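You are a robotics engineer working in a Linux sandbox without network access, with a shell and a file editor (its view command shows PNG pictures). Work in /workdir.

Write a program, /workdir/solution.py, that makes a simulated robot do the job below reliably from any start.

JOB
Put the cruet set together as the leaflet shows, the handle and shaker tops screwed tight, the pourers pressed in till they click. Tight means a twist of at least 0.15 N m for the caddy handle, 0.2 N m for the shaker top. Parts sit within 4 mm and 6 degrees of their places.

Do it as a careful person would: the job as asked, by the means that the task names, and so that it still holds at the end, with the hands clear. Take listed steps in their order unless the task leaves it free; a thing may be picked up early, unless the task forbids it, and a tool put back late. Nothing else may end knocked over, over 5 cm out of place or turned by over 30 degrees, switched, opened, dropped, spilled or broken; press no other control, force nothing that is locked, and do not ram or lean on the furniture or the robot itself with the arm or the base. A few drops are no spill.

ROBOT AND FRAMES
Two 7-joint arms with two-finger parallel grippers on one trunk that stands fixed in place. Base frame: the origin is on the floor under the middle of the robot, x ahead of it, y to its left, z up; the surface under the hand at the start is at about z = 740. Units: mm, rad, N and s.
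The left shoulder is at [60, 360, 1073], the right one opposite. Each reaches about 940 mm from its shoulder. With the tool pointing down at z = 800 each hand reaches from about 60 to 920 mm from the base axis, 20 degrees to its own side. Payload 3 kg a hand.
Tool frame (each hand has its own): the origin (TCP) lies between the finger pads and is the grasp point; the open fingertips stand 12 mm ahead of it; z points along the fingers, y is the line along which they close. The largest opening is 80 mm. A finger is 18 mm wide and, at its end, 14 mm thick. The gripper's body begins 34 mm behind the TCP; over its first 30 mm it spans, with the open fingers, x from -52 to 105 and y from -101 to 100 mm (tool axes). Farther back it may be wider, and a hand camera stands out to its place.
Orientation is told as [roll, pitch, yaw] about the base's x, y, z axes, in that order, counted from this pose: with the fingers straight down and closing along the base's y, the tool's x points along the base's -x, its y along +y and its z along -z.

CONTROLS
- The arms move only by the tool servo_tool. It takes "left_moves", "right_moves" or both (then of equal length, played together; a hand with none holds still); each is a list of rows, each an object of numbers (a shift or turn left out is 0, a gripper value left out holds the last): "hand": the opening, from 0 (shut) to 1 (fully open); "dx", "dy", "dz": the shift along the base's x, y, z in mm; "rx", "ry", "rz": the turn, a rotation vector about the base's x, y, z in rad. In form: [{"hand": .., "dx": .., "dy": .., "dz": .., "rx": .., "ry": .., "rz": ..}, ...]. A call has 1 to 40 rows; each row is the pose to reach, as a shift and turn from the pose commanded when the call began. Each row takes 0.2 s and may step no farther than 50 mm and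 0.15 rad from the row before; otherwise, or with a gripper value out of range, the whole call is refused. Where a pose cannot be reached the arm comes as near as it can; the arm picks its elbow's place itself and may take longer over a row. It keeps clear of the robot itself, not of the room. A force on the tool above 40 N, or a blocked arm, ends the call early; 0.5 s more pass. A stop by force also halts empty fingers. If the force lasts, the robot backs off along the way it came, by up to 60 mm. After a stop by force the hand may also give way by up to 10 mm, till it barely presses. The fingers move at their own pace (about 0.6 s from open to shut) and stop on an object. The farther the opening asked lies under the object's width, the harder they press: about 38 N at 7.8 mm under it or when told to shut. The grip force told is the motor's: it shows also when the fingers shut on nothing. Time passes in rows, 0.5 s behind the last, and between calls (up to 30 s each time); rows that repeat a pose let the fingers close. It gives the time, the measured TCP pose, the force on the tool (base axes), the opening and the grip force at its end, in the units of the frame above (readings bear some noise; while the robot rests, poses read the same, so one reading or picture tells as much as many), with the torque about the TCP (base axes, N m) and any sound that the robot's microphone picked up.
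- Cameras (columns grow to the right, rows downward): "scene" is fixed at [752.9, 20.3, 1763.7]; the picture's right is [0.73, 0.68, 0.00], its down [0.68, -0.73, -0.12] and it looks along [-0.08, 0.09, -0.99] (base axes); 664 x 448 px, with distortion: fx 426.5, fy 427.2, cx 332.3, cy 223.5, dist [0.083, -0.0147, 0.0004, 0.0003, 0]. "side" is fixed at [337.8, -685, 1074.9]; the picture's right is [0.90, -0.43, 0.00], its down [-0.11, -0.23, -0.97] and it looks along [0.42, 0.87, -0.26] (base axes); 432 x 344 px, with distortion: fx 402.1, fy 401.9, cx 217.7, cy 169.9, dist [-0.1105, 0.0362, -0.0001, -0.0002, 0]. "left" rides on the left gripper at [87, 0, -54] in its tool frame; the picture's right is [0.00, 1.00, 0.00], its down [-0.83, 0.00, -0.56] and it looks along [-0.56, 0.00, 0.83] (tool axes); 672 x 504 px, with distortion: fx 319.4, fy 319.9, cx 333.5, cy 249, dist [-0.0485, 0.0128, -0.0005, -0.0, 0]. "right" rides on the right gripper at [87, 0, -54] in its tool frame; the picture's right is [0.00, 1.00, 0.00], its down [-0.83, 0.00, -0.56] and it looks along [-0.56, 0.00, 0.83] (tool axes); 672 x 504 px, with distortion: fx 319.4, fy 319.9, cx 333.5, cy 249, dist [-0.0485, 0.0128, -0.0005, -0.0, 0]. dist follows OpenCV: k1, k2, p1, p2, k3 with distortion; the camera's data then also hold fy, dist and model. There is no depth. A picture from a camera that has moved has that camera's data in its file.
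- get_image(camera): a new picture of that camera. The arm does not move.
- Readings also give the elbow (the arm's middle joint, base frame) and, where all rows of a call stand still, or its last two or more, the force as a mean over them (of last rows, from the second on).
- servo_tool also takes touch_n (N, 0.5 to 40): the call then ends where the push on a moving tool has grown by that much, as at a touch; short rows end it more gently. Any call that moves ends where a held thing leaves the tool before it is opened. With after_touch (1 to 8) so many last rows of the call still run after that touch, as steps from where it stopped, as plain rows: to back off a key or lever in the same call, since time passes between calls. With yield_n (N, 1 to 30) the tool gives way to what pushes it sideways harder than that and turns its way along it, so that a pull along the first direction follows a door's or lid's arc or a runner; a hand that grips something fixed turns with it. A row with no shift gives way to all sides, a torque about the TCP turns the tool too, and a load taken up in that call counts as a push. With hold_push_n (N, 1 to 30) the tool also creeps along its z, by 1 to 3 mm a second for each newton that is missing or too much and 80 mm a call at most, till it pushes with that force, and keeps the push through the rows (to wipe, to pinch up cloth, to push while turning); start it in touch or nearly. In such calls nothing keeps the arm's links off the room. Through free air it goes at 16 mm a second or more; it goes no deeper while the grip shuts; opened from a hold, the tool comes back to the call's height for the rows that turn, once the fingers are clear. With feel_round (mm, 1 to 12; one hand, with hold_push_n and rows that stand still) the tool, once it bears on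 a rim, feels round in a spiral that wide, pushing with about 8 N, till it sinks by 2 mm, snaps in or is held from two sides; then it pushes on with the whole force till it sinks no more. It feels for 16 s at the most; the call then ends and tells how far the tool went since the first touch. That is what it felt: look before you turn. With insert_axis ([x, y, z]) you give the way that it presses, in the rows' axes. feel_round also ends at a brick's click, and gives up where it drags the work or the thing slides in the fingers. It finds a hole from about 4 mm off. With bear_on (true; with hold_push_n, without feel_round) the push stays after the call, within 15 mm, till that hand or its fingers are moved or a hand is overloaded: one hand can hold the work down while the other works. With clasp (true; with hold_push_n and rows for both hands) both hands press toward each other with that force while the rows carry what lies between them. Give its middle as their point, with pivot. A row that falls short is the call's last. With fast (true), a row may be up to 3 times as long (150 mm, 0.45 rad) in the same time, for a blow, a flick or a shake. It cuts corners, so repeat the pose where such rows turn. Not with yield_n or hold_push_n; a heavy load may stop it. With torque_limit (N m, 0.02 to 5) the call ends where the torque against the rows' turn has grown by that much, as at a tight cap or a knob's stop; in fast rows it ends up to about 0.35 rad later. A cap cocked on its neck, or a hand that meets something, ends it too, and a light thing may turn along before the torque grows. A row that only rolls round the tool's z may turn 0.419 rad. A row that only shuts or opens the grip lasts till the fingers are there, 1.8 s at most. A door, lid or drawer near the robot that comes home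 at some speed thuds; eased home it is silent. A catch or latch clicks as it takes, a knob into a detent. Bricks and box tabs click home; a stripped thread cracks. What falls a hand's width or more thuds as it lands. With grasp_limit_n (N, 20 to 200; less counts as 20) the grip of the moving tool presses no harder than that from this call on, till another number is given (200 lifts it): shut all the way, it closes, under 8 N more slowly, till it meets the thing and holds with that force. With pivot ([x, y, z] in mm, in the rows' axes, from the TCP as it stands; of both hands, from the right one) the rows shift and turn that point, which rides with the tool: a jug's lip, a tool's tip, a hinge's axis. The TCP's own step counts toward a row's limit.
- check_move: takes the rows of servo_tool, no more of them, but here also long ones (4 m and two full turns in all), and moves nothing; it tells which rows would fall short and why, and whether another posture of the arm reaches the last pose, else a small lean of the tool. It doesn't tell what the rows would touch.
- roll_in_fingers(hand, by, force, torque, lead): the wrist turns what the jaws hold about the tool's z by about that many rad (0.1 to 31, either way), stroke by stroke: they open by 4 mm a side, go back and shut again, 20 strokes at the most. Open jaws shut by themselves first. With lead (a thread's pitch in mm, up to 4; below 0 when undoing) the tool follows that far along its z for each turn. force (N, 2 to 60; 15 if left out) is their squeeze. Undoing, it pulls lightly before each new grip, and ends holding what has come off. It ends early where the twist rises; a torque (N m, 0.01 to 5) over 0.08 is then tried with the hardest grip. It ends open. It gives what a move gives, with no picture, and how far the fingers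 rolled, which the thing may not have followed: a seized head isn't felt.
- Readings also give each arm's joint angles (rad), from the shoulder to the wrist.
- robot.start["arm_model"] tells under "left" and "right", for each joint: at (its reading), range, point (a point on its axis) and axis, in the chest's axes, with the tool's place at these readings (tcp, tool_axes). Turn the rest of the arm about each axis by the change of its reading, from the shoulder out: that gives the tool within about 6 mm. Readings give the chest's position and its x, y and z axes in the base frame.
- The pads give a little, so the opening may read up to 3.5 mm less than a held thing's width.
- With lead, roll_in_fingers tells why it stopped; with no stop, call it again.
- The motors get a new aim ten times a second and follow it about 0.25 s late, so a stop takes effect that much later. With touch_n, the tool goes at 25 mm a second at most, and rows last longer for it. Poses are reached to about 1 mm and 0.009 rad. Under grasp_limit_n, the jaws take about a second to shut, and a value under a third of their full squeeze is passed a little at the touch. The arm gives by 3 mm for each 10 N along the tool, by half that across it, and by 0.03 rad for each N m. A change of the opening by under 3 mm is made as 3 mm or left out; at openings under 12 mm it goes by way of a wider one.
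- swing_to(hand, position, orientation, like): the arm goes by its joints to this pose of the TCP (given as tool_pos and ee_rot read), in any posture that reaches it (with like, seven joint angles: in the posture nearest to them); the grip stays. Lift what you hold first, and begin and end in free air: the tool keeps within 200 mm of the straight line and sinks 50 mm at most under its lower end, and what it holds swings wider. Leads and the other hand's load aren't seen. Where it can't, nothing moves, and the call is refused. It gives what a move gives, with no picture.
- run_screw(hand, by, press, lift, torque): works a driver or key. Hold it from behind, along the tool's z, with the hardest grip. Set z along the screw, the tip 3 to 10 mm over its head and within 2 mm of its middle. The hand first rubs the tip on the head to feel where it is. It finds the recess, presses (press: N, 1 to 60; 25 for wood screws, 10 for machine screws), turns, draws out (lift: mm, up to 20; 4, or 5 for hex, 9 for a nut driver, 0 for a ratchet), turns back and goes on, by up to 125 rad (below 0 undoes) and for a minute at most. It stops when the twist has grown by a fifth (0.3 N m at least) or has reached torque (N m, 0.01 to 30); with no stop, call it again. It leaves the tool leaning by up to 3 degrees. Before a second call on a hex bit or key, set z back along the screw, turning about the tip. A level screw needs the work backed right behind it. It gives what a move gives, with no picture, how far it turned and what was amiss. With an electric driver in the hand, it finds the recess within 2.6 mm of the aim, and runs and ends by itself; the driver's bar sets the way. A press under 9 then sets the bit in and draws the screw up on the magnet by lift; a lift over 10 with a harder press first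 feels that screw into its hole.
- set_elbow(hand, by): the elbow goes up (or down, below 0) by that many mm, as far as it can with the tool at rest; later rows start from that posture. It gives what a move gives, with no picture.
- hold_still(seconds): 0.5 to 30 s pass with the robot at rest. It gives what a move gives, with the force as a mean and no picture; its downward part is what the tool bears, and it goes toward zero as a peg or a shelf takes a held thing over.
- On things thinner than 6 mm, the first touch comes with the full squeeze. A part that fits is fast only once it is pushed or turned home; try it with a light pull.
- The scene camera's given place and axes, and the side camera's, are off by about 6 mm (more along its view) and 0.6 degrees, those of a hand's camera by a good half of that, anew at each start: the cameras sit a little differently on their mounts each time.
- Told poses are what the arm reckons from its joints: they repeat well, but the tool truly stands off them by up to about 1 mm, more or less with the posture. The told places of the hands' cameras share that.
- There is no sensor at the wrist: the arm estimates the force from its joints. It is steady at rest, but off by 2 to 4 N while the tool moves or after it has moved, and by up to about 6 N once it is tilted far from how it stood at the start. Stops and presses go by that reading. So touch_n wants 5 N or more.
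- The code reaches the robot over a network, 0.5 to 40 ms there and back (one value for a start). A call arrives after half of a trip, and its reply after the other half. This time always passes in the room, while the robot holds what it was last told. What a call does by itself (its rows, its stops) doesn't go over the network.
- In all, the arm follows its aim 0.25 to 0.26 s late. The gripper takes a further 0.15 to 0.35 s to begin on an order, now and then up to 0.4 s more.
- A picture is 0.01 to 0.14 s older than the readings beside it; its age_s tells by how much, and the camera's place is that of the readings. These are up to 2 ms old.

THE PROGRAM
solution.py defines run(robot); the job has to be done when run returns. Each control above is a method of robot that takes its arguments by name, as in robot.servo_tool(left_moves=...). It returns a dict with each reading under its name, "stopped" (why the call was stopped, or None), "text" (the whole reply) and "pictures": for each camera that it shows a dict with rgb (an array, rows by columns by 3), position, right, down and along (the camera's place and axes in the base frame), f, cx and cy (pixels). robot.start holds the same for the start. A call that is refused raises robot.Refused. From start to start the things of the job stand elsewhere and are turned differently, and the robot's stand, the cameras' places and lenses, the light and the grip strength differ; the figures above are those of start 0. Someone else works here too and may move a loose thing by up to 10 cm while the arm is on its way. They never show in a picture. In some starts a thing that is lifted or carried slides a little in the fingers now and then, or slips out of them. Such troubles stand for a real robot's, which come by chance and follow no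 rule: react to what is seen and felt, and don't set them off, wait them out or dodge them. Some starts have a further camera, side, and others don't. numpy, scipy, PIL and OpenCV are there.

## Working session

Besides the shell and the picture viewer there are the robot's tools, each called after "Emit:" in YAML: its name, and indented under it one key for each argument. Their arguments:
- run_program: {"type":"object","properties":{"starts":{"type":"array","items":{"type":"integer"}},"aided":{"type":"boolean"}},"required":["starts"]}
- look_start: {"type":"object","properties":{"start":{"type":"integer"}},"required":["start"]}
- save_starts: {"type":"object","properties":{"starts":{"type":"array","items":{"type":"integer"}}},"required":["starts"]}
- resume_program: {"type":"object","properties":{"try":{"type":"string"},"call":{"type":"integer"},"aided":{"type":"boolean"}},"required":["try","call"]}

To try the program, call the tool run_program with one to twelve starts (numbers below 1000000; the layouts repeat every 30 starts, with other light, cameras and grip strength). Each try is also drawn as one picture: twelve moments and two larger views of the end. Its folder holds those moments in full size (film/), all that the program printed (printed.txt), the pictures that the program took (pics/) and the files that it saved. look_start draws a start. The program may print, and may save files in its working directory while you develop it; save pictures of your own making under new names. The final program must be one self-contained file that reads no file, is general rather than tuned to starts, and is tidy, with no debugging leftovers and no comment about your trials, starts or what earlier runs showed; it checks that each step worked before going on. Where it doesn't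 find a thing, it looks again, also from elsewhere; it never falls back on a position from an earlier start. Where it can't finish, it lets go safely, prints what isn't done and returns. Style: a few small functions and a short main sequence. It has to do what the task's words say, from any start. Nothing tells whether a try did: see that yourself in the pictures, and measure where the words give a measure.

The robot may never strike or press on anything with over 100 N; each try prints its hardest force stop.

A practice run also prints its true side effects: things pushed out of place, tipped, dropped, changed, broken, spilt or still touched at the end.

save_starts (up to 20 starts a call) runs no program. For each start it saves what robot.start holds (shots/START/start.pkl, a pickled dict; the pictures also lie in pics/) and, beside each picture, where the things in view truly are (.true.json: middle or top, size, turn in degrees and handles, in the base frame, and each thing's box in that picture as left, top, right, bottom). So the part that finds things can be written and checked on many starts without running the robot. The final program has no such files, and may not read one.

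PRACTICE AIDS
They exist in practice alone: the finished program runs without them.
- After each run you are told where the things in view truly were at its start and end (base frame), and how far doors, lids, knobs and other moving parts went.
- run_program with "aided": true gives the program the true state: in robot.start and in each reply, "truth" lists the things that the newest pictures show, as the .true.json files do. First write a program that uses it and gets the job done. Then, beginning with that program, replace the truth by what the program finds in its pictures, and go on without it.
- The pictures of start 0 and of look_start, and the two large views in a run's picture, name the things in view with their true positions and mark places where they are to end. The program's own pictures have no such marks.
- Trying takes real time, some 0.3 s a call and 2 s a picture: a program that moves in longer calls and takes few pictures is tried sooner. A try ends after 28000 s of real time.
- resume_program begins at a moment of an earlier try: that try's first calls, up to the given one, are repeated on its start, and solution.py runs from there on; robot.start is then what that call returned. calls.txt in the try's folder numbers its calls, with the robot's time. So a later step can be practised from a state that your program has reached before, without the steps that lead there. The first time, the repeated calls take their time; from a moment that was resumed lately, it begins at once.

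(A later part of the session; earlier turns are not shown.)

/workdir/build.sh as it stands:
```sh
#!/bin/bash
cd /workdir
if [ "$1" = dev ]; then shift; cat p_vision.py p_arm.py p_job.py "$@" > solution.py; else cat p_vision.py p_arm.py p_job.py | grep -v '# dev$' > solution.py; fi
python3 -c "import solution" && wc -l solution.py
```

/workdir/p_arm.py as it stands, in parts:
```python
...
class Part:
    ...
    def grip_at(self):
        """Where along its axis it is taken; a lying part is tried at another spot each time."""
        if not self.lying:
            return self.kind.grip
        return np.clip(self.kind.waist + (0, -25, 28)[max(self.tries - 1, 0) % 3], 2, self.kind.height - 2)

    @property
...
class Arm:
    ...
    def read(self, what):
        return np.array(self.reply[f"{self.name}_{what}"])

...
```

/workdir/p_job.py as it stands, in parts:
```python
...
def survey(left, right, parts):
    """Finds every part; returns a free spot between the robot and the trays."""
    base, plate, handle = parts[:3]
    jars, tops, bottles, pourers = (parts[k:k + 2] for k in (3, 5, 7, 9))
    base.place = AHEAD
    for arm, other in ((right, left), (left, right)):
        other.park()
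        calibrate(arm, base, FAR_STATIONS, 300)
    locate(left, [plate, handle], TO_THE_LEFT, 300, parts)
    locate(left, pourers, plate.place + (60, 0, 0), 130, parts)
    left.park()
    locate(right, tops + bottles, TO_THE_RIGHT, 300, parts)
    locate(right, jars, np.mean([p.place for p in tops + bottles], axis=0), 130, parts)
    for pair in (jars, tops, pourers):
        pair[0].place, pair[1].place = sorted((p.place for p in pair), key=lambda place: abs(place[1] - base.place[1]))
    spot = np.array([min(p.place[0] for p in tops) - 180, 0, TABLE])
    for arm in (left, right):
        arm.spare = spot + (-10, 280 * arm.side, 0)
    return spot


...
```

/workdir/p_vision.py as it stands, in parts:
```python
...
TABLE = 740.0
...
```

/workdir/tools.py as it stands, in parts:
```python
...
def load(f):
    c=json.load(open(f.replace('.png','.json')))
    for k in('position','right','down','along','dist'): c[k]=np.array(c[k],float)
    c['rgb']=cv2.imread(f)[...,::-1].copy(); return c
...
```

```bash
cd /workdir; ls runs; for r in 027 028 029; do echo == $r; grep -H "Trouble" runs/$r*/*/printed.txt 2>/dev/null | head -40; done
```

```text
003_start3
004_start0
005_start0
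006_start0
007_start0
008_start0
009_start0
010_start0
011_start0
012_start0
013_start0
014_start1
014_start11
014_start14
014_start2
014_start3
014_start4
015_start0
016_start0
016_start1
016_start2
016_start3
016_start4
016_start5
016_start6
016_start7
017_start6
018_start6
019_start1
019_start10
019_start12
019_start13
019_start15
019_start16
019_start17
019_start18
019_start19
019_start2
019_start8
019_start9
020_start1
021_start1
021_start10
021_start12
021_start13
021_start15
021_start16
021_start17
021_start18
021_start19
021_start2
021_start8
021_start9
022_start9
023_start12
023_start16
023_start17
023_start18
023_start19
023_start20
023_start21
023_start22
023_start23
023_start24
023_start25
023_start9
024_start18
024_start24
024_start27
024_start28
025_start18
025_start24
025_start27
025_start28
026_start16
026_start17
026_start19
026_start26
026_start27
026_start28
026_start29
026_start31
026_start33
026_start35
026_start37
026_start40
027_start120
027_start122
027_start124
027_start126
027_start128
027_start131
027_start133
027_start134
027_start135
027_start140
027_start141
027_start142
028_start124
028_start128
028_start131
028_start133
028_start141
028_start211
028_start219
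028_start222
028_start226
028_start227
028_start233
028_start235
029_start300
029_start301
029_start302
029_start303
029_start304
029_start305
029_start307
029_start311
029_start313
029_start324
029_start326
029_start327
030_start11
030_start13
030_start26
030_start27
030_start3
030_start5
031_start13
031_start2
031_start20
031_start24
031_start27
031_start7
== 027
== 028
== 029
```

```bash
cd /workdir && cat mkdrops.py; cat drops.py | head -80; cat hooks.py; cat mock.py | head -60
```

```text
import pickle,sys
PLAN=eval(sys.argv[1])
D={}
for s,p in PLAN.items():
    st=pickle.load(open(f'shots/{s}/start.pkl','rb'));D[tuple(int(round(v)) for v in st['left_tool_pos'])]=p
open('drops.py','w').write('''
_PLAN = %r
_play, _count, _plan, _run, _press, _facing, _place = Arm.play, {}, {}, run, press, facing, place_base
def run(robot):
    key = min(_PLAN, key=lambda k: np.abs(np.array(k) - robot.start['left_tool_pos']).max())
    if np.abs(np.array(key) - robot.start['left_tool_pos']).max() < 1.5: _plan.update(_PLAN[key])
    _run(robot)
_fit = fit
def fit(left, right, part, parts, spot):
    _fit(left, right, part, parts, spot + (_plan.get('astray2', 0) if part.kind in (PLATE, HANDLE) else 0))
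def place_base(*a):
    global facing
    facing = lambda *a: _facing(*a) + _plan.get('spin', 0)
    try: _place(*a[:3], a[3] + _plan.pop('astray', 0) + _plan.get('astray2', 0))
    finally: facing = _facing
def press(arm, part):
    sink, n = arm.sink, [0]
    def weak(*a, **k):
        n[0] += 1
        return sink(*a, **k) if n[0] > 2 else False
    if _plan.get('shoulder'): arm.sink = weak
    try: _press(arm, part)
    finally: arm.sink = sink
def _dropping(self, poses, **o):
    if o.get('touch_n') == 10 and self.load and self.load.name in _plan:
        n = _count[self.load.name] = _count.get(self.load.name, 0) + 1
        at, tilt = _plan[self.load.name]
        if n == at or at < 0 and span(self.load.place - self.load.rest) < -at:
            del _plan[self.load.name]
            go = lambda rows: self.robot.servo_tool(**{self.name + '_moves': rows})
            ax = turn_of(self.pose).apply([0, 1, 0]) * tilt
            rows = lambda a: [dict(rx=float(a[0] * k / 5), ry=float(a[1] * k / 5)) for k in range(1, 6)]
            log('DROP', self.load.name, self.pose)
            if tilt: go(rows(ax))
            go([{'hand': min(1.0, float(self.width + 16) / 80)}]); go([{'dz': 25.}, {'dz': 50.}])
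            if tilt: go(rows(-ax))
            go([{'hand': 0}])
            return self.servo([{}])
    return _play(self, poses, **o)
Arm.play = _dropping
''' % D)

_PLAN = {(620, 208, 1041): {'second jar': (6, -0.6), 'top of the first jar': (5, 0.6)}, (554, 330, 987): {'first jar': (5, -0.6), 'handle': (7, 0)}, (545, 372, 1056): {'vinegar bottle': (5, 0.6), 'pourer of the vinegar bottle': (7, 0)}, (532, 179, 1070): {'first jar': (7, 0), 'second jar': (9, 0), 'oil bottle': (7, 0), 'top of the second jar': (5, 0)}, (580, 214, 1090): {'handle': (11, 0), 'top of the first jar': (3, 0), 'vinegar bottle': (9, 0), 'pourer of the oil bottle': (11, 0)}, (589, 353, 1084): {'handle': (3, 0), 'second jar': (4, 0.5), 'pourer of the oil bottle': (3, 0)}}
_play, _count, _plan, _run, _press, _facing, _place = Arm.play, {}, {}, run, press, facing, place_base
def run(robot):
    key = min(_PLAN, key=lambda k: np.abs(np.array(k) - robot.start['left_tool_pos']).max())
    if np.abs(np.array(key) - robot.start['left_tool_pos']).max() < 1.5: _plan.update(_PLAN[key])
    _run(robot)
_fit = fit
def fit(left, right, part, parts, spot):
    _fit(left, right, part, parts, spot + (_plan.get('astray2', 0) if part.kind in (PLATE, HANDLE) else 0))
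def place_base(*a):
    global facing
    facing = lambda *a: _facing(*a) + _plan.get('spin', 0)
    try: _place(*a[:3], a[3] + _plan.pop('astray', 0) + _plan.get('astray2', 0))
    finally: facing = _facing
def press(arm, part):
    sink, n = arm.sink, [0]
    def weak(*a, **k):
        n[0] += 1
        return sink(*a, **k) if n[0] > 2 else False
    if _plan.get('shoulder'): arm.sink = weak
    try: _press(arm, part)
    finally: arm.sink = sink
def _dropping(self, poses, **o):
    if o.get('touch_n') == 10 and self.load and self.load.name in _plan:
        n = _count[self.load.name] = _count.get(self.load.name, 0) + 1
        at, tilt = _plan[self.load.name]
        if n == at or at < 0 and span(self.load.place - self.load.rest) < -at:
            del _plan[self.load.name]
            go = lambda rows: self.robot.servo_tool(**{self.name + '_moves': rows})
            ax = turn_of(self.pose).apply([0, 1, 0]) * tilt
            rows = lambda a: [dict(rx=float(a[0] * k / 5), ry=float(a[1] * k / 5)) for k in range(1, 6)]
            log('DROP', self.load.name, self.pose)
            if tilt: go(rows(ax))
            go([{'hand': min(1.0, float(self.width + 16) / 80)}]); go([{'dz': 25.}, {'dz': 50.}])
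            if tilt: go(rows(-ax))
            go([{'hand': 0}])
            return self.servo([{}])
    return _play(self, poses, **o)
Arm.play = _dropping


# dev hooks
import pickle
_NAMES = {BASE: 'caddy base', PLATE: 'gallery plate', HANDLE: 'caddy handle', JAR: 'shaker jar', TOP: 'shaker top', OIL: 'oil bottle', VINEGAR: 'vinegar bottle', POURER: 'pourer'}
_H = {BASE: 68, PLATE: 8, HANDLE: 118, JAR: 90, TOP: 18, OIL: 122, VINEGAR: 122, POURER: 56}
_LOG, _truth, _parts = [], [], []
def note(self, r):
    global _truth
    _truth = r.get('truth') or []
    _LOG.append(dict(arm=self.name, mount=self.mount.copy(), truth=_truth, time=self.reply['time'], pose=self.pose,
                     load=self.load and self.load.name,
                     parts=[(p.name, None if p.place is None else p.place.copy(), p.turn.as_rotvec(), p.seated, p.fast) for p in _parts]))
    pickle.dump(_LOG, open('log.pkl', 'wb'))
    log('   pic', len(_LOG), self.name, self.reply['time'])
def _err(part):
    c = [t for t in _truth if t['name'] == _NAMES[part.kind]]
    if not c or part.place is None: return 'no truth'
    mid = part.place + part.axis * _H[part.kind] / 2
    t = min(c, key=lambda t: np.linalg.norm(np.array(t['centre']) - mid))
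    return f"err {mid - t['centre']} true {t['centre']} yaw {t.get('yaw')} tilt {t.get('tilt')}"
def _wrap(f, show):
    def g(*a, **k):
        try: return f(*a, **k)
        finally:
            for p in show(*a) if _truth else (): log('     T', p.name, _err(p))
    return g
measure = _wrap(measure, lambda views, part, *a: [part])
inspect = _wrap(inspect, lambda arm, part, parts: [part.host, part])
locate = _wrap(locate, lambda arm, wanted, *a: wanted)
_list = list_parts
def list_parts():
    _parts[:] = _list()
    return _parts
"""kinematic mock: catches python/logic errors and hand collisions"""
import sys,json,pickle,numpy as np
import solution as S
from solution import *
from data import things,KINDS as _K
import glob
s=int(sys.argv[1]);DROPS=dict(a.split('=') for a in sys.argv[2:])
T={}
for f in glob.glob(f'shots/{s}/pics/000_*.true.json'):
    t=json.load(open(f));t=t if isinstance(t,list) else t['things']
    for x in t: T[(x['name'],tuple(np.round(np.array(x['centre'])/20)))]=x
NK={v:k for k,v in S._NAMES.items()}
class O: pass
W=[]
for x in T.values():
    if x['name'] in NK:
        o=O();o.kind=NK[x['name']];o.place=np.array(x['centre'],float)-[0,0,S._H[o.kind]/2];o.place[2]=o.kind.floor;o.turn=spin(np.radians(x['yaw'])*bool(o.kind.period));o.name=x['name'];o.on=False;W.append(o)
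assert len(W)==11,len(W)
rng=np.random.default_rng(s)
def mid(o): return o.place+o.turn.apply(UP)*o.kind.height/2
def near(kind,place,turn):
    c=[o for o in W if o.kind is kind and o.turn.apply(UP)@turn.apply(UP)>.95]
    return min(c,key=lambda o:np.linalg.norm(o.place-place)) if c else None
def eq(o,turn):
    if o.kind.period: return spin(turn.as_euler('xyz')[2]+wrap(o.turn.as_euler('xyz')[2]-turn.as_euler('xyz')[2],o.kind.period))
    a,b=turn.apply(UP),o.turn.apply(UP);return Rot.from_rotvec(np.cross(a,b))*turn
def refine(views,kind,place,turn,*a,**k):
    o=near(kind,place,turn)
    if o is None or np.linalg.norm(o.place-place)>8: return place,turn,np.zeros(6)
    return o.place.copy(),eq(o,turn),np.zeros(6)
def match(views,kind,place,turn):
    o=near(kind,place,turn);return .8 if o and np.linalg.norm(o.place-place)<1 else .05
def agreement(view,kind,places,turn): return -np.linalg.norm(places-near(kind,places.mean(0),turn).place,axis=1)
def search(views,kind,centre,radius,turns,taken=(),step=3):
    for o in W:
        if o.kind is kind and span(mid(o)-centre)<radius+3 and abs(o.place[2]-centre[2])<4 and all(span(mid(o)-t)>22 for t in taken):
            if kind.period: t=min(turns,key=lambda t:abs(wrap(t.as_euler('xyz')[2]-o.turn.as_euler('xyz')[2],kind.period)))
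            else: t=max(turns,key=lambda t:t.apply(UP)@o.turn.apply(UP))
            if t.apply(UP)@o.turn.apply(UP)>.95: return .8,o.place.copy(),eq(o,t)
    return .1,centre,turns[0]
class View:
    def __init__(s,data,mount=None): s.data=data
for f in (refine,match,agreement,search,View): setattr(S,f.__name__,f)
S.note=lambda *a:0
S.end_for_end=lambda v,p,t:(p,t)
def support(o):
    if o.turn.apply(UP)[2]<.7: return 740+o.kind.girth
    z=740
    for h in W:
        if h is o: continue
        d=span(h.place-o.place)
        if h.kind is BASE and d<3 and o.kind is PLATE: z=790
        if h.kind is BASE and d<3 and o.kind is HANDLE: z=804
        if h.kind is BASE and abs(d-55)<3 and o.kind.entry>40: z=756
        if d<3 and o.kind is TOP and h.kind is JAR: z=839
        if d<3 and o.kind is POURER and h.kind in(OIL,VINEGAR): z=865.4
    return z
class Robot:
    class Refused(Exception): pass
    def __init__(r):
```

```bash
cd /workdir && for r in 027 028 029; do for d in runs/${r}_*; do echo "== $d: $(grep -v '^$' $d/printed.txt | sort | uniq -c | tr -s ' ' | tr '\n' ';' | cut -c1-400)  $(tail -1 $d/calls.txt | cut -c1-40)"; done; done
```

```text
== runs/027_start120:  1 The cruet set is assembled.;  906 1443.9 s servo_tool
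== runs/027_start122:  1 The cruet set is assembled.;  875 1370.9 s servo_tool
== runs/027_start124:  1 The cruet set is assembled.; 4 Trouble: the gallery plate slipped in the fingers; 1 Trouble: the top of the second jar is not where it was;  1008 1604.7 s servo_tool
== runs/027_start126:  1 The cruet set is assembled.;  879 1360.3 s servo_tool
== runs/027_start128:  1 The cruet set is assembled.;  877 1377.7 s servo_tool
== runs/027_start131:  1 The cruet set is assembled.; 1 Trouble: the oil bottle slipped in the fingers; 2 Trouble: the pourer of the oil bottle is not where it was; 1 Trouble: the pourer of the vinegar bottle is not where it was; 1 Trouble: the right hand fell short;  1042 1708.8 s servo_tool
== runs/027_start133:  1 The cruet set is assembled.; 1 Trouble: the right hand fell short;  918 1474.4 s servo_tool
== runs/027_start134:  1 The cruet set is assembled.;  878 1381.0 s servo_tool
== runs/027_start135:  1 The cruet set is assembled.;  872 1366.6 s servo_tool
== runs/027_start140:  1 The cruet set is assembled.;  894 1400.6 s servo_tool
== runs/027_start141:  1 The cruet set is assembled.;  877 1388.8 s servo_tool
== runs/027_start142:  1 The cruet set is assembled.;  884 1404.3 s servo_tool
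== runs/028_start124:  1 The cruet set is assembled.;  882 1398.8 s servo_tool
== runs/028_start128:  1 The cruet set is assembled.; 1 Trouble: the gallery plate slipped in the fingers;  905 1440.3 s servo_tool
== runs/028_start131:  1 The cruet set is assembled.; 1 Trouble: the right hand fell short;  941 1507.5 s servo_tool
== runs/028_start133:  1 The cruet set is assembled.;  874 1409.5 s servo_tool
== runs/028_start141:  1 The cruet set is assembled.;  859 1376.5 s servo_tool
== runs/028_start211:  1 The cruet set is assembled.;  904 1426.4 s servo_tool
== runs/028_start219:  1 The cruet set is assembled.; 1 Trouble: the vinegar bottle slipped in the fingers;  890 1424.3 s servo_tool
== runs/028_start222:  1 The cruet set is assembled.; 1 Trouble: the gallery plate slipped in the fingers;  908 1429.1 s servo_tool
== runs/028_start226:  1 The cruet set is assembled.;  875 1395.9 s servo_tool
== runs/028_start227:  1 The cruet set is assembled.; 1 Trouble: the first jar slipped in the fingers;  904 1464.4 s servo_tool
== runs/028_start233:  1 The cruet set is assembled.;  895 1397.7 s servo_tool
== runs/028_start235:  1 The cruet set is assembled.;  864 1401.6 s servo_tool
== runs/029_start300:  1 The cruet set is assembled.;  867 1376.2 s servo_tool
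== runs/029_start301:  1 The cruet set is assembled.; 2 Trouble: the pourer of the vinegar bottle slipped in the fingers;  961 1546.8 s servo_tool
== runs/029_start302:  1 The cruet set is assembled.;  880 1405.3 s servo_tool
== runs/029_start303:  1 The cruet set is assembled.; 1 Trouble: the first jar slipped in the fingers; 1 Trouble: the right hand fell short;  1010 1631.9 s servo_tool
== runs/029_start304:  1 The cruet set is assembled.; 1 Trouble: the vinegar bottle slipped in the fingers;  912 1458.5 s servo_tool
== runs/029_start305:  1 The cruet set is assembled.;  881 1401.4 s servo_tool
== runs/029_start307:  1 The cruet set is assembled.;  878 1412.4 s servo_tool
== runs/029_start311:  1 The cruet set is assembled.; 1 Trouble: the base is not where it was;  918 1473.9 s servo_tool
== runs/029_start313:  1 The cruet set is assembled.;  874 1380.7 s servo_tool
== runs/029_start324:  1 The cruet set is assembled.;  881 1412.5 s servo_tool
== runs/029_start326:  1 The cruet set is assembled.;  862 1385.9 s servo_tool
== runs/029_start327:  1 The cruet set is assembled.;  880 1417.3 s servo_tool
```

```bash
cd /workdir && python3 - <<'E'
import json,glob,numpy as np
for s in range(30):
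    T={}
    for f in glob.glob(f'shots/{s}/pics/000_*.true.json'):
        t=json.load(open(f));t=t if isinstance(t,list) else t['things']
        for x in t: T[(x['name'],tuple(np.round(np.array(x['centre'])/20)))]=x
    tops=[x['centre'] for x in T.values() if x['name']=='shaker top']
    trays=[(x['name'],np.round(x['centre'][:2]).astype(int).tolist(),np.round(x['size'][:2]).astype(int).tolist(),x.get('yaw')) for x in T.values() if 'tray' in x['name']]
    others=sorted({x['name'] for x in T.values()}-{'shaker top','shaker jar','oil bottle','vinegar bottle','pourer','caddy base','caddy handle','gallery plate'})
    print(s,'spot x',round(min(t[0] for t in tops)-180),trays, others if s<2 else '')
E
grep -h "joint 4" runs/0{28,29,30,31}_*/log.txt | cut -c1-260 | head -20
```

```text
0 spot x 448 [('grey bottle tray', [703, -187], [230, 230], -92.0), ('grey caddy tray', [688, 355], [230, 230], -83.0)] ['grey bottle tray', 'grey caddy tray']
1 spot x 477 [] []
2 spot x 475 [('grey bottle tray', [732, -260], [230, 230], -95.0), ('grey caddy tray', [726, 202], [230, 230], -75.0)] 
3 spot x 389 [('grey caddy tray', [624, 231], [230, 230], -94.0), ('grey bottle tray', [643, -272], [230, 230], -91.0)] 
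4 spot x 424 [('grey bottle tray', [678, -192], [230, 230], -90.0), ('grey caddy tray', [677, 344], [230, 230], -75.0)] 
5 spot x 393 [('grey caddy tray', [633, 347], [230, 230], -85.0), ('grey bottle tray', [647, -157], [230, 230], -89.0)] 
6 spot x 480 [('grey bottle tray', [735, -271], [230, 230], -87.0), ('grey caddy tray', [735, 215], [230, 230], -90.0)] 
7 spot x 489 [('grey bottle tray', [746, -109], [230, 230], -85.0), ('grey caddy tray', [728, 372], [230, 230], -84.0)] 
8 spot x 403 [('grey caddy tray', [637, 285], [230, 230], -92.0), ('grey bottle tray', [656, -209], [230, 230], -90.0)] 
9 spot x 434 [('grey bottle tray', [691, -181], [230, 230], -94.0)] 
10 spot x 428 [('grey bottle tray', [687, -194], [230, 230], -83.0)] 
11 spot x 528 [('grey bottle tray', [787, -134], [230, 230], -82.0)] 
12 spot x 487 [('grey bottle tray', [740, -130], [230, 230], -90.0), ('grey caddy tray', [735, 365], [230, 230], -90.0)] 
13 spot x 399 [('grey caddy tray', [627, 271], [230, 230], -83.0), ('grey bottle tray', [653, -231], [230, 230], -90.0)] 
14 spot x 483 [('grey bottle tray', [742, -270], [230, 230], -83.0), ('grey caddy tray', [735, 239], [230, 230], -84.0)] 
15 spot x 500 [('grey caddy tray', [737, 241], [230, 230], -86.0), ('grey bottle tray', [754, -261], [230, 230], -89.0)] 
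16 spot x 493 [('grey caddy tray', [732, 278], [230, 230], -81.0), ('grey bottle tray', [749, -211], [230, 230], -87.0)] 
17 spot x 429 [('grey bottle tray', [684, -183], [230, 230], -92.0), ('grey caddy tray', [685, 315], [230, 230], -90.0)] 
18 spot x 394 [('grey bottle tray', [648, -112], [230, 230], -88.0), ('grey caddy tray', [629, 410], [230, 230], -102.0)] 
19 spot x 487 [('grey bottle tray', [745, -240], [230, 230], -84.0), ('grey caddy tray', [729, 315], [230, 230], -97.0)] 
20 spot x 482 [('grey caddy tray', [730, 351], [230, 230], -85.0)] 
21 spot x 475 [('grey caddy tray', [725, 331], [230, 230], -86.0), ('grey bottle tray', [729, -163], [230, 230], -89.0)] 
22 spot x 438 [('grey bottle tray', [695, -291], [230, 230], -85.0), ('grey caddy tray', [688, 258], [230, 230], -87.0)] 
23 spot x 426 [('grey caddy tray', [683, 314], [230, 230], -92.0), ('grey bottle tray', [680, -220], [230, 230], -90.0)] 
24 spot x 483 [('grey bottle tray', [742, -318], [230, 230], -98.0), ('grey caddy tray', [735, 165], [230, 230], -90.0)] 
25 spot x 447 [('grey caddy tray', [679, 336], [230, 230], -82.0), ('grey bottle tray', [702, -182], [230, 230], -88.0)] 
26 spot x 387 [('grey bottle tray', [641, -179], [230, 230], -92.0), ('grey caddy tray', [637, 331], [230, 230], -90.0)] 
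27 spot x 526 [('grey bottle tray', [781, -108], [230, 230], -88.0), ('grey caddy tray', [778, 381], [230, 230], -90.0)] 
28 spot x 381 [('grey bottle tray', [635, -222], [230, 230], -91.0), ('grey caddy tray', [635, 294], [230, 230], -98.0)] 
29 spot x 387 [('grey caddy tray', [633, 273], [230, 230], -97.0), ('grey bottle tray', [642, -232], [230, 230], -93.0)] 
   miss [ 361.3  -279.9   965.6     0.01   -0.44    0.89] [ 341.27 -274.7   906.      0.      0.     -0.15] ['right_joint angles: [-0.88, -1.51, 1.133, 3.033, 1.569, 1.607, -1.67]', 'right hand out of reach, approached as far as the arm can: row 9 (row 9: join
   miss [ 361.2  -280.3   957.9     0.     -0.38    0.78] [ 341.27 -274.7   906.      0.      0.     -0.15] ['right_joint angles: [-0.805, -1.461, 1.161, 3.033, 1.538, 1.482, -1.517]', 'right hand out of reach, approached as far as the arm can: row 2 (row 2: j
```

```bash
cd /workdir && for f in vision arm job; do cp p_$f.py old/p_${f}_v6.py; done && python3 - <<'E'
s=open('p_arm.py').read()
old="""        return np.clip(self.kind.waist + (0, -25, 28)[max(self.tries - 1, 0) % 3], 2, self.kind.height - 2)
"""
new="""        length = self.kind.height
        return np.clip((self.kind.waist - 0.38 * length * max(self.tries - 1, 0)) % length, 2, length - 2)
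"""
assert old in s
open('p_arm.py','w').write(s.replace(old,new))
s=open('p_job.py').read()
old="""        arm.spare = spot + (-10, 280 * arm.side, 0)
"""
new="""        arm.spare = np.array([max(spot[0] - 10, 410), 280 * arm.side, TABLE])
"""
assert old in s
open('p_job.py','w').write(s.replace(old,new))
E
./build.sh dev hooks.py && for s in 28 3 26; do python3 mock.py $s "shaker jar=lie" "oil bottle=lie" "caddy handle=lie" "pourer=lie" 2>&1 | tail -8; done
```

```text
1070 solution.py
Trouble: the first jar slipped in the fingers
DROP oil bottle lie
Trouble: the oil bottle slipped in the fingers
DROP pourer lie
Trouble: the pourer of the oil bottle slipped in the fingers
The cruet set is assembled.
time 1756.3573218698652 calls 841 hits []
[('caddy ', 0, 0, 0), ('galler', 0, 0, 50), ('oil bo', -8, 55, 16), ('vinega', 8, -55, 16), ('shaker', 55, 8, 16), ('shaker', -55, -8, 16), ('caddy ', 0, 0, 58), ('pourer', 8, -55, 125), ('pourer', -8, 55, 125), ('shaker', 55, 8, 95), ('shaker', -55, -8, 95)]
Trouble: the first jar is not to be seen
Trouble: the first jar is not to be seen
Trouble: the first jar is not to be seen
Trouble: the first jar is not to be seen
Trouble: the first jar is not to be seen
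Not done: first jar, second jar, top of the first jar, top of the second jar, oil bottle, vinegar bottle, pourer of the oil bottle, pourer of the vinegar bottle
time 1109.46518838362 calls 467 hits []
[('caddy ', 0, 0, 0), ('galler', 0, 0, 50), ('oil bo', 328, -224, 5), ('vinega', 326, -324, 5), ('shaker', 201, -177, 19), ('shaker', 251, -322, 5), ('caddy ', 0, 0, 58), ('pourer', 322, 295, 7), ('pourer', 317, 220, 7), ('shaker', 182, -221, 5), ('shaker', 180, -321, 5)]
Trouble: the first jar is not to be seen
Trouble: the first jar is not to be seen
Trouble: the first jar is not to be seen
Trouble: the first jar is not to be seen
Trouble: the first jar is not to be seen
Not done: first jar, second jar, top of the first jar, top of the second jar, oil bottle, vinegar bottle, pourer of the oil bottle, pourer of the vinegar bottle
time 1132.9529205030235 calls 485 hits []
[('caddy ', 0, 0, 0), ('galler', 0, 0, 50), ('oil bo', 329, -132, 5), ('vinega', 326, -232, 5), ('shaker', 190, -97, 19), ('shaker', 251, -229, 5), ('caddy ', 0, 0, 58), ('pourer', 333, 401, 7), ('pourer', 333, 326, 7), ('shaker', 183, -127, 5), ('shaker', 180, -227, 5)]
```

```bash
cd /workdir && for s in 3 26 29 18; do python3 mock.py $s "oil bottle=lie" "caddy handle=lie" "pourer=lie" 2>&1 | tail -3 | cut -c1-200; done; cat old/p_vision_v6.py old/p_arm_v6.py old/p_job_v6.py hooks.py > solution.py; python3 mock.py 3 "shaker jar=lie" 2>&1 | tail -3 | cut -c1-300; sed -n 60,140p mock.py | grep -n -i -B2 -A8 "lie" | head -60
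```

```text
The cruet set is assembled.
time 1614.628404165593 calls 770 hits []
[('caddy ', 0, 0, 0), ('galler', 0, 0, 50), ('oil bo', -7, 55, 16), ('vinega', 7, -55, 16), ('shaker', 55, 7, 16), ('shaker', -55, -7, 16), ('caddy ', 0, 0, 58), ('pourer', 7, -55, 125), ('pourer', -7
The cruet set is assembled.
time 1630.489032414643 calls 784 hits []
[('caddy ', 0, 0, 0), ('galler', 0, 0, 50), ('oil bo', -8, 55, 16), ('vinega', 8, -55, 16), ('shaker', 55, 8, 16), ('shaker', -55, -8, 16), ('caddy ', 0, 0, 58), ('pourer', 8, -55, 125), ('pourer', -8
The cruet set is assembled.
time 1633.903758375305 calls 783 hits []
[('caddy ', 0, 0, 0), ('galler', 0, 0, 50), ('oil bo', -8, 55, 16), ('vinega', 8, -55, 16), ('shaker', 55, 8, 16), ('shaker', -55, -8, 16), ('caddy ', 0, 0, 58), ('pourer', 8, -55, 125), ('pourer', -8
The cruet set is assembled.
time 1646.2493306314054 calls 792 hits []
[('caddy ', 0, 0, 0), ('galler', 0, 0, 50), ('oil bo', -7, 55, 16), ('vinega', 7, -55, 16), ('shaker', 55, 7, 16), ('shaker', -55, -7, 16), ('caddy ', 0, 0, 58), ('pourer', 7, -55, 125), ('pourer', -7
The cruet set is assembled.
time 1368.6343952321276 calls 653 hits [('right', 'shaker top', 512), ('right', 'shaker top', 513), ('right', 'shaker top', 515)]
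[('caddy ', 0, 0, 0), ('galler', 0, 0, 50), ('oil bo', -7, 55, 16), ('vinega', 7, -55, 16), ('shaker', 55, 7, 16), ('shaker', -55, -7, 16), ('caddy ', 0, 0, 58), ('pourer', 7, -55, 125), ('pourer', -7, 55, 125), ('shaker', 55, 7, 95), ('shaker', -55, -7, 95)]
41-                    if how=='catch': h['w']-=7;h['hold']=(h['hold'][0]-[0,0,10],h['hold'][1]);return r.reply()
42-                    h['o'],h['w']=None,0
43:                    o.turn=spin(rng.uniform(-3,3),np.pi/2) if how=='lie' else spin(o.turn.as_euler('xyz')[2]);o.place[2]=support(o);return r.reply('left the tool')
44-            r.check(n)
45-        r.t+=.5
46-        if hold_push_n and h['o']: h['o'].place[2]=798 if h['o'].kind is HANDLE else 835;h['hold']=(h['R'].inv().apply(h['o'].place-h['p']),h['hold'][1])
47-        return r.reply('torque' if torque_limit==.3 else None)
48-rb=Robot();S.run(rb)
49-print('time',rb.t,'calls',rb.calls,'hits',sorted(rb.hit,key=lambda h:h[2])[:12])
50-b=[o for o in W if o.kind is BASE][0]
51-print([(o.name[:6],*np.round(o.place-b.place).astype(int).tolist()) for o in W])
```

```bash
cd /workdir && python3 mkdrops.py "{20:{'handle':(3,0),'pourer of the oil bottle':(3,0)}, 28:{'second jar':(6,0.6),'pourer of the vinegar bottle':(7,0.6)}, 26:{'vinegar bottle':(6,0.6),'handle':(7,0.5)}, 3:{'oil bottle':(6,-0.6),'top of the second jar':(7,0)}, 29:{'handle':(4,0),'top of the first jar':(6,0)}}" && ./build.sh dev hooks.py drops.py
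```

```text
1110 solution.py
```

Emit:
run_program:
  starts: [20,28,26,3,29]
  aided: true

```text
start 20: the program ran to its end; ended at 1719 s after 1067 calls; force stops 0; side effects: none; picture: runs/032_start20/film.png
truly, at the start (base frame, mm): caddy base middle [669.0, 89.0, 774.0], turned 167.0 degrees; gallery plate middle [703.0, 374.0, 759.0], turned -85.0 degrees; oil bottle middle [808.0, -105.0, 806.0], turned 90.0 degrees; vinegar bottle middle [808.0, -205.0, 806.0], turned 90.0 degrees; shaker jar middle [733.0, -105.0, 790.0], turned 90.0 degrees; shaker jar middle [733.0, -205.0, 790.0], turned 90.0 degrees; caddy handle middle [819.0, 277.0, 804.0], turned 95.0 degrees; pourer middle [807.0, 428.0, 775.0], turned 95.0 degrees; pourer middle [813.0, 353.0, 775.0], turned 95.0 degrees; shaker top middle [662.0, -105.0, 754.0], turned 90.0 degrees; shaker top middle [662.0, -205.0, 754.0], turned 90.0 degrees; grey caddy tray middle [730.0, 351.0, 750.0], turned -85.0 degrees
truly, at the end (base frame, mm): caddy base middle [482.0, 0.0, 774.0], turned 129.0 degrees; gallery plate middle [481.0, 0.0, 794.0], turned -51.0 degrees; oil bottle middle [488.0, 54.0, 817.0], turned 148.0 degrees; vinegar bottle middle [475.0, -54.0, 817.0], turned 33.0 degrees; shaker jar middle [537.0, -5.0, 801.0], turned 31.0 degrees; shaker jar middle [426.0, 6.0, 801.0], turned -145.0 degrees; caddy handle middle [482.0, 0.0, 857.0], turned -71.0 degrees; pourer middle [475.0, -54.0, 892.0], turned 130.0 degrees; pourer middle [488.0, 54.0, 892.0], turned 133.0 degrees; shaker top middle [537.0, -5.0, 844.0], turned -147.0 degrees; shaker top middle [426.0, 6.0, 844.0], turned 41.0 degrees
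Trouble: the base is not where it was
Trouble: the handle slipped in the fingers
Trouble: the left hand met something
Trouble: the left hand met something
Trouble: the pourer of the oil bottle slipped in the fingers
The cruet set is assembled.

start 28: the program ran to its end; ended at 1905 s after 762 calls; force stops 0; side effects: none; picture: runs/032_start28/film.png
truly, at the start (base frame, mm): caddy base middle [541.0, 11.0, 774.0], turned -4.0 degrees; gallery plate middle [613.0, 322.0, 759.0], turned -98.0 degrees; oil bottle middle [709.0, -173.0, 806.0], turned 89.0 degrees; vinegar bottle middle [707.0, -273.0, 806.0], turned 89.0 degrees; shaker jar middle [634.0, -172.0, 790.0], turned 89.0 degrees; shaker jar middle [632.0, -272.0, 790.0], turned 89.0 degrees; caddy handle middle [705.0, 201.0, 804.0], turned 82.0 degrees; pourer middle [726.0, 352.0, 775.0], turned 82.0 degrees; pourer middle [716.0, 277.0, 775.0], turned 82.0 degrees; shaker top middle [563.0, -170.0, 754.0], turned 89.0 degrees; shaker top middle [561.0, -270.0, 754.0], turned 89.0 degrees; grey bottle tray middle [635.0, -222.0, 747.0], turned -91.0 degrees; grey caddy tray middle [635.0, 294.0, 750.0], turned -98.0 degrees; tea towel middle [790.0, -499.0, 763.0], its own corners [[923.0, -412.0, 762.0], [906.0, -496.0, 741.0], [693.0, -536.0, 741.0], [814.0, -472.0, 785.0]], 24% lying open
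truly, at the end (base frame, mm): caddy base middle [391.0, -2.0, 774.0], turned -49.0 degrees; gallery plate middle [390.0, -2.0, 794.0], turned -49.0 degrees; oil bottle middle [709.0, -173.0, 806.0], turned 89.0 degrees; vinegar bottle middle [707.0, -273.0, 806.0], turned 89.0 degrees; shaker jar middle [445.0, -6.0, 801.0], turned 117.0 degrees; shaker jar middle [198.0, -378.0, 19.0], turned -11.0 degrees; caddy handle middle [391.0, -2.0, 857.0], turned 91.0 degrees; pourer middle [726.0, 352.0, 775.0], turned 82.0 degrees; pourer middle [716.0, 277.0, 775.0], turned 82.0 degrees; shaker top middle [563.0, -170.0, 754.0], turned 89.0 degrees; shaker top middle [561.0, -270.0, 754.0], turned 89.0 degrees; grey caddy tray middle [635.0, 294.0, 750.0], turned -98.0 degrees; grey bottle tray middle [635.0, -222.0, 747.0], turned -91.0 degrees
Trouble: the second jar slipped in the fingers
Trouble: the second jar is not to be seen
Trouble: the second jar is not to be seen
Trouble: the second jar is not to be seen
Trouble: the second jar is not to be seen
Trouble: the second jar is not to be seen
Trouble: the second jar is not to be seen
Trouble: the second jar is not to be seen
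Trouble: the second jar is not to be seen
Trouble: the second jar is not to be seen
Not done: second jar, top of the first jar, top of the second jar, oil bottle, vinegar bottle, pourer of the oil bottle, pourer of the vinegar bottle

start 26: the program ran to its end; ended at 1683 s after 1073 calls; force stops 0; side effects: none; picture: runs/032_start26/film.png
truly, at the start (base frame, mm): caddy base middle [623.0, 73.0, 774.0], turned -83.0 degrees; gallery plate middle [612.0, 356.0, 759.0], turned -90.0 degrees; oil bottle middle [716.0, -132.0, 806.0], turned 88.0 degrees; vinegar bottle middle [713.0, -232.0, 806.0], turned 88.0 degrees; shaker jar middle [641.0, -129.0, 790.0], turned 88.0 degrees; shaker jar middle [638.0, -229.0, 790.0], turned 88.0 degrees; caddy handle middle [719.0, 249.0, 804.0], turned 90.0 degrees; pourer middle [720.0, 401.0, 775.0], turned 90.0 degrees; pourer middle [720.0, 326.0, 775.0], turned 90.0 degrees; shaker top middle [570.0, -127.0, 754.0], turned 88.0 degrees; shaker top middle [567.0, -227.0, 754.0], turned 88.0 degrees; grey bottle tray middle [641.0, -179.0, 747.0], turned -92.0 degrees; grey caddy tray middle [637.0, 331.0, 750.0], turned -90.0 degrees; tea towel middle [790.0, -449.0, 763.0], its own corners [[923.0, -362.0, 762.0], [906.0, -446.0, 741.0], [693.0, -486.0, 741.0], [813.0, -422.0, 785.0]], 24% lying open
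truly, at the end (base frame, mm): caddy base middle [387.0, 2.0, 774.0], turned -129.0 degrees; gallery plate middle [387.0, 3.0, 794.0], turned -39.0 degrees; oil bottle middle [381.0, 58.0, 817.0], turned 145.0 degrees; vinegar bottle middle [392.0, -52.0, 817.0], turned -111.0 degrees; shaker jar middle [441.0, 10.0, 801.0], turned 46.0 degrees; shaker jar middle [332.0, -2.0, 801.0], turned 176.0 degrees; caddy handle middle [387.0, 2.0, 857.0], turned 11.0 degrees; pourer middle [392.0, -52.0, 892.0], turned 55.0 degrees; pourer middle [381.0, 58.0, 892.0], turned 33.0 degrees; shaker top middle [441.0, 10.0, 844.0], turned -134.0 degrees; shaker top middle [332.0, -2.0, 844.0], turned -1.0 degrees; grey caddy tray middle [637.0, 332.0, 750.0], turned -90.0 degrees
Trouble: the handle slipped in the fingers
Trouble: the left hand met something
Trouble: the vinegar bottle slipped in the fingers
The cruet set is assembled.

start 3: the program ran to its end; ended at 2770 s after 1446 calls; force stops 0; side effects: none; picture: runs/032_start3/film.png
truly, at the start (base frame, mm): caddy base middle [556.0, -14.0, 774.0], turned 53.0 degrees; gallery plate middle [600.0, 257.0, 759.0], turned -94.0 degrees; oil bottle middle [717.0, -224.0, 806.0], turned 89.0 degrees; vinegar bottle middle [715.0, -324.0, 806.0], turned 89.0 degrees; shaker jar middle [642.0, -222.0, 790.0], turned 89.0 degrees; shaker jar middle [640.0, -322.0, 790.0], turned 89.0 degrees; caddy handle middle [700.0, 143.0, 804.0], turned 86.0 degrees; pourer middle [711.0, 295.0, 775.0], turned 86.0 degrees; pourer middle [706.0, 220.0, 775.0], turned 86.0 degrees; shaker top middle [571.0, -221.0, 754.0], turned 89.0 degrees; shaker top middle [569.0, -321.0, 754.0], turned 89.0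 degrees; grey caddy tray middle [624.0, 231.0, 750.0], turned -94.0 degrees; grey bottle tray middle [643.0, -272.0, 747.0], turned -91.0 degrees; cruet leaflet middle [891.0, -18.0, 873.0], turned -87.0 degrees
truly, at the end (base frame, mm): caddy base middle [376.0, -31.0, 774.0], turned 28.0 degrees; gallery plate middle [375.0, -31.0, 794.0], turned -62.0 degrees; oil bottle middle [391.0, 21.0, 817.0], turned -64.0 degrees; vinegar bottle middle [358.0, -84.0, 817.0], turned -37.0 degrees; shaker jar middle [428.0, -47.0, 803.0], turned 18.0 degrees; shaker jar middle [321.0, -14.0, 801.0], turned 176.0 degrees; caddy handle middle [376.0, -31.0, 857.0], turned 62.0 degrees; pourer middle [704.0, -45.0, 779.0], turned 36.0 degrees; pourer middle [649.0, -96.0, 785.0], turned 44.0 degrees; shaker top middle [431.0, -43.0, 845.0], turned -161.0 degrees; shaker top middle [321.0, -14.0, 844.0], turned 88.0 degrees; grey bottle tray middle [643.0, -272.0, 747.0], turned -91.0 degrees
Trouble: the top of the second jar slipped in the fingers
Trouble: the oil bottle slipped in the fingers
Trouble: the oil bottle does not go into its place
Trouble: the pourer of the oil bottle is not where it was
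Trouble: the pourer of the oil bottle is not to be seen
Trouble: the pourer of the oil bottle is not to be seen
Trouble: the pourer of the oil bottle is not to be seen
Trouble: the pourer of the oil bottle is not to be seen
Trouble: the pourer of the oil bottle is not to be seen
Trouble: the pourer of the oil bottle is not to be seen
Trouble: the pourer of the oil bottle is not to be seen
Trouble: the pourer of the oil bottle is not to be seen
Trouble: the pourer of the oil bottle is not to be seen
Not done: pourer of the oil bottle, pourer of the vinegar bottle

start 29: the program ran to its end; ended at 1599 s after 996 calls; force stops 0; side effects: none; picture: runs/032_start29/film.png
truly, at the start (base frame, mm): caddy base middle [658.0, 6.0, 774.0], turned 14.0 degrees; gallery plate middle [611.0, 301.0, 759.0], turned -97.0 degrees; oil bottle middle [718.0, -187.0, 806.0], turned 87.0 degrees; vinegar bottle middle [712.0, -287.0, 806.0], turned 87.0 degrees; shaker jar middle [643.0, -182.0, 790.0], turned 87.0 degrees; shaker jar middle [637.0, -282.0, 790.0], turned 87.0 degrees; caddy handle middle [704.0, 181.0, 804.0], turned 83.0 degrees; pourer middle [724.0, 332.0, 775.0], turned 83.0 degrees; pourer middle [714.0, 258.0, 775.0], turned 83.0 degrees; shaker top middle [573.0, -178.0, 754.0], turned 87.0 degrees; shaker top middle [567.0, -278.0, 754.0], turned 87.0 degrees; grey caddy tray middle [633.0, 273.0, 750.0], turned -97.0 degrees; grey bottle tray middle [642.0, -232.0, 747.0], turned -93.0 degrees
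truly, at the end (base frame, mm): caddy base middle [390.0, -2.0, 774.0], turned 56.0 degrees; gallery plate middle [389.0, -3.0, 794.0], turned -34.0 degrees; oil bottle middle [378.0, 51.0, 817.0], turned 155.0 degrees; vinegar bottle middle [400.0, -57.0, 817.0], turned 40.0 degrees; shaker jar middle [443.0, 9.0, 801.0], turned 52.0 degrees; shaker jar middle [335.0, -13.0, 801.0], turned -125.0 degrees; caddy handle middle [390.0, -2.0, 857.0], turned 119.0 degrees; pourer middle [400.0, -57.0, 892.0], turned 47.0 degrees; pourer middle [378.0, 51.0, 892.0], turned 25.0 degrees; shaker top middle [443.0, 9.0, 844.0], turned 145.0 degrees; shaker top middle [335.0, -13.0, 844.0], turned 62.0 degrees; grey caddy tray middle [632.0, 273.0, 750.0], turned -97.0 degrees; grey bottle tray middle [642.0, -232.0, 747.0], turned -93.0 degrees
Trouble: the handle slipped in the fingers
Trouble: the top of the first jar slipped in the fingers
The cruet set is assembled.
```

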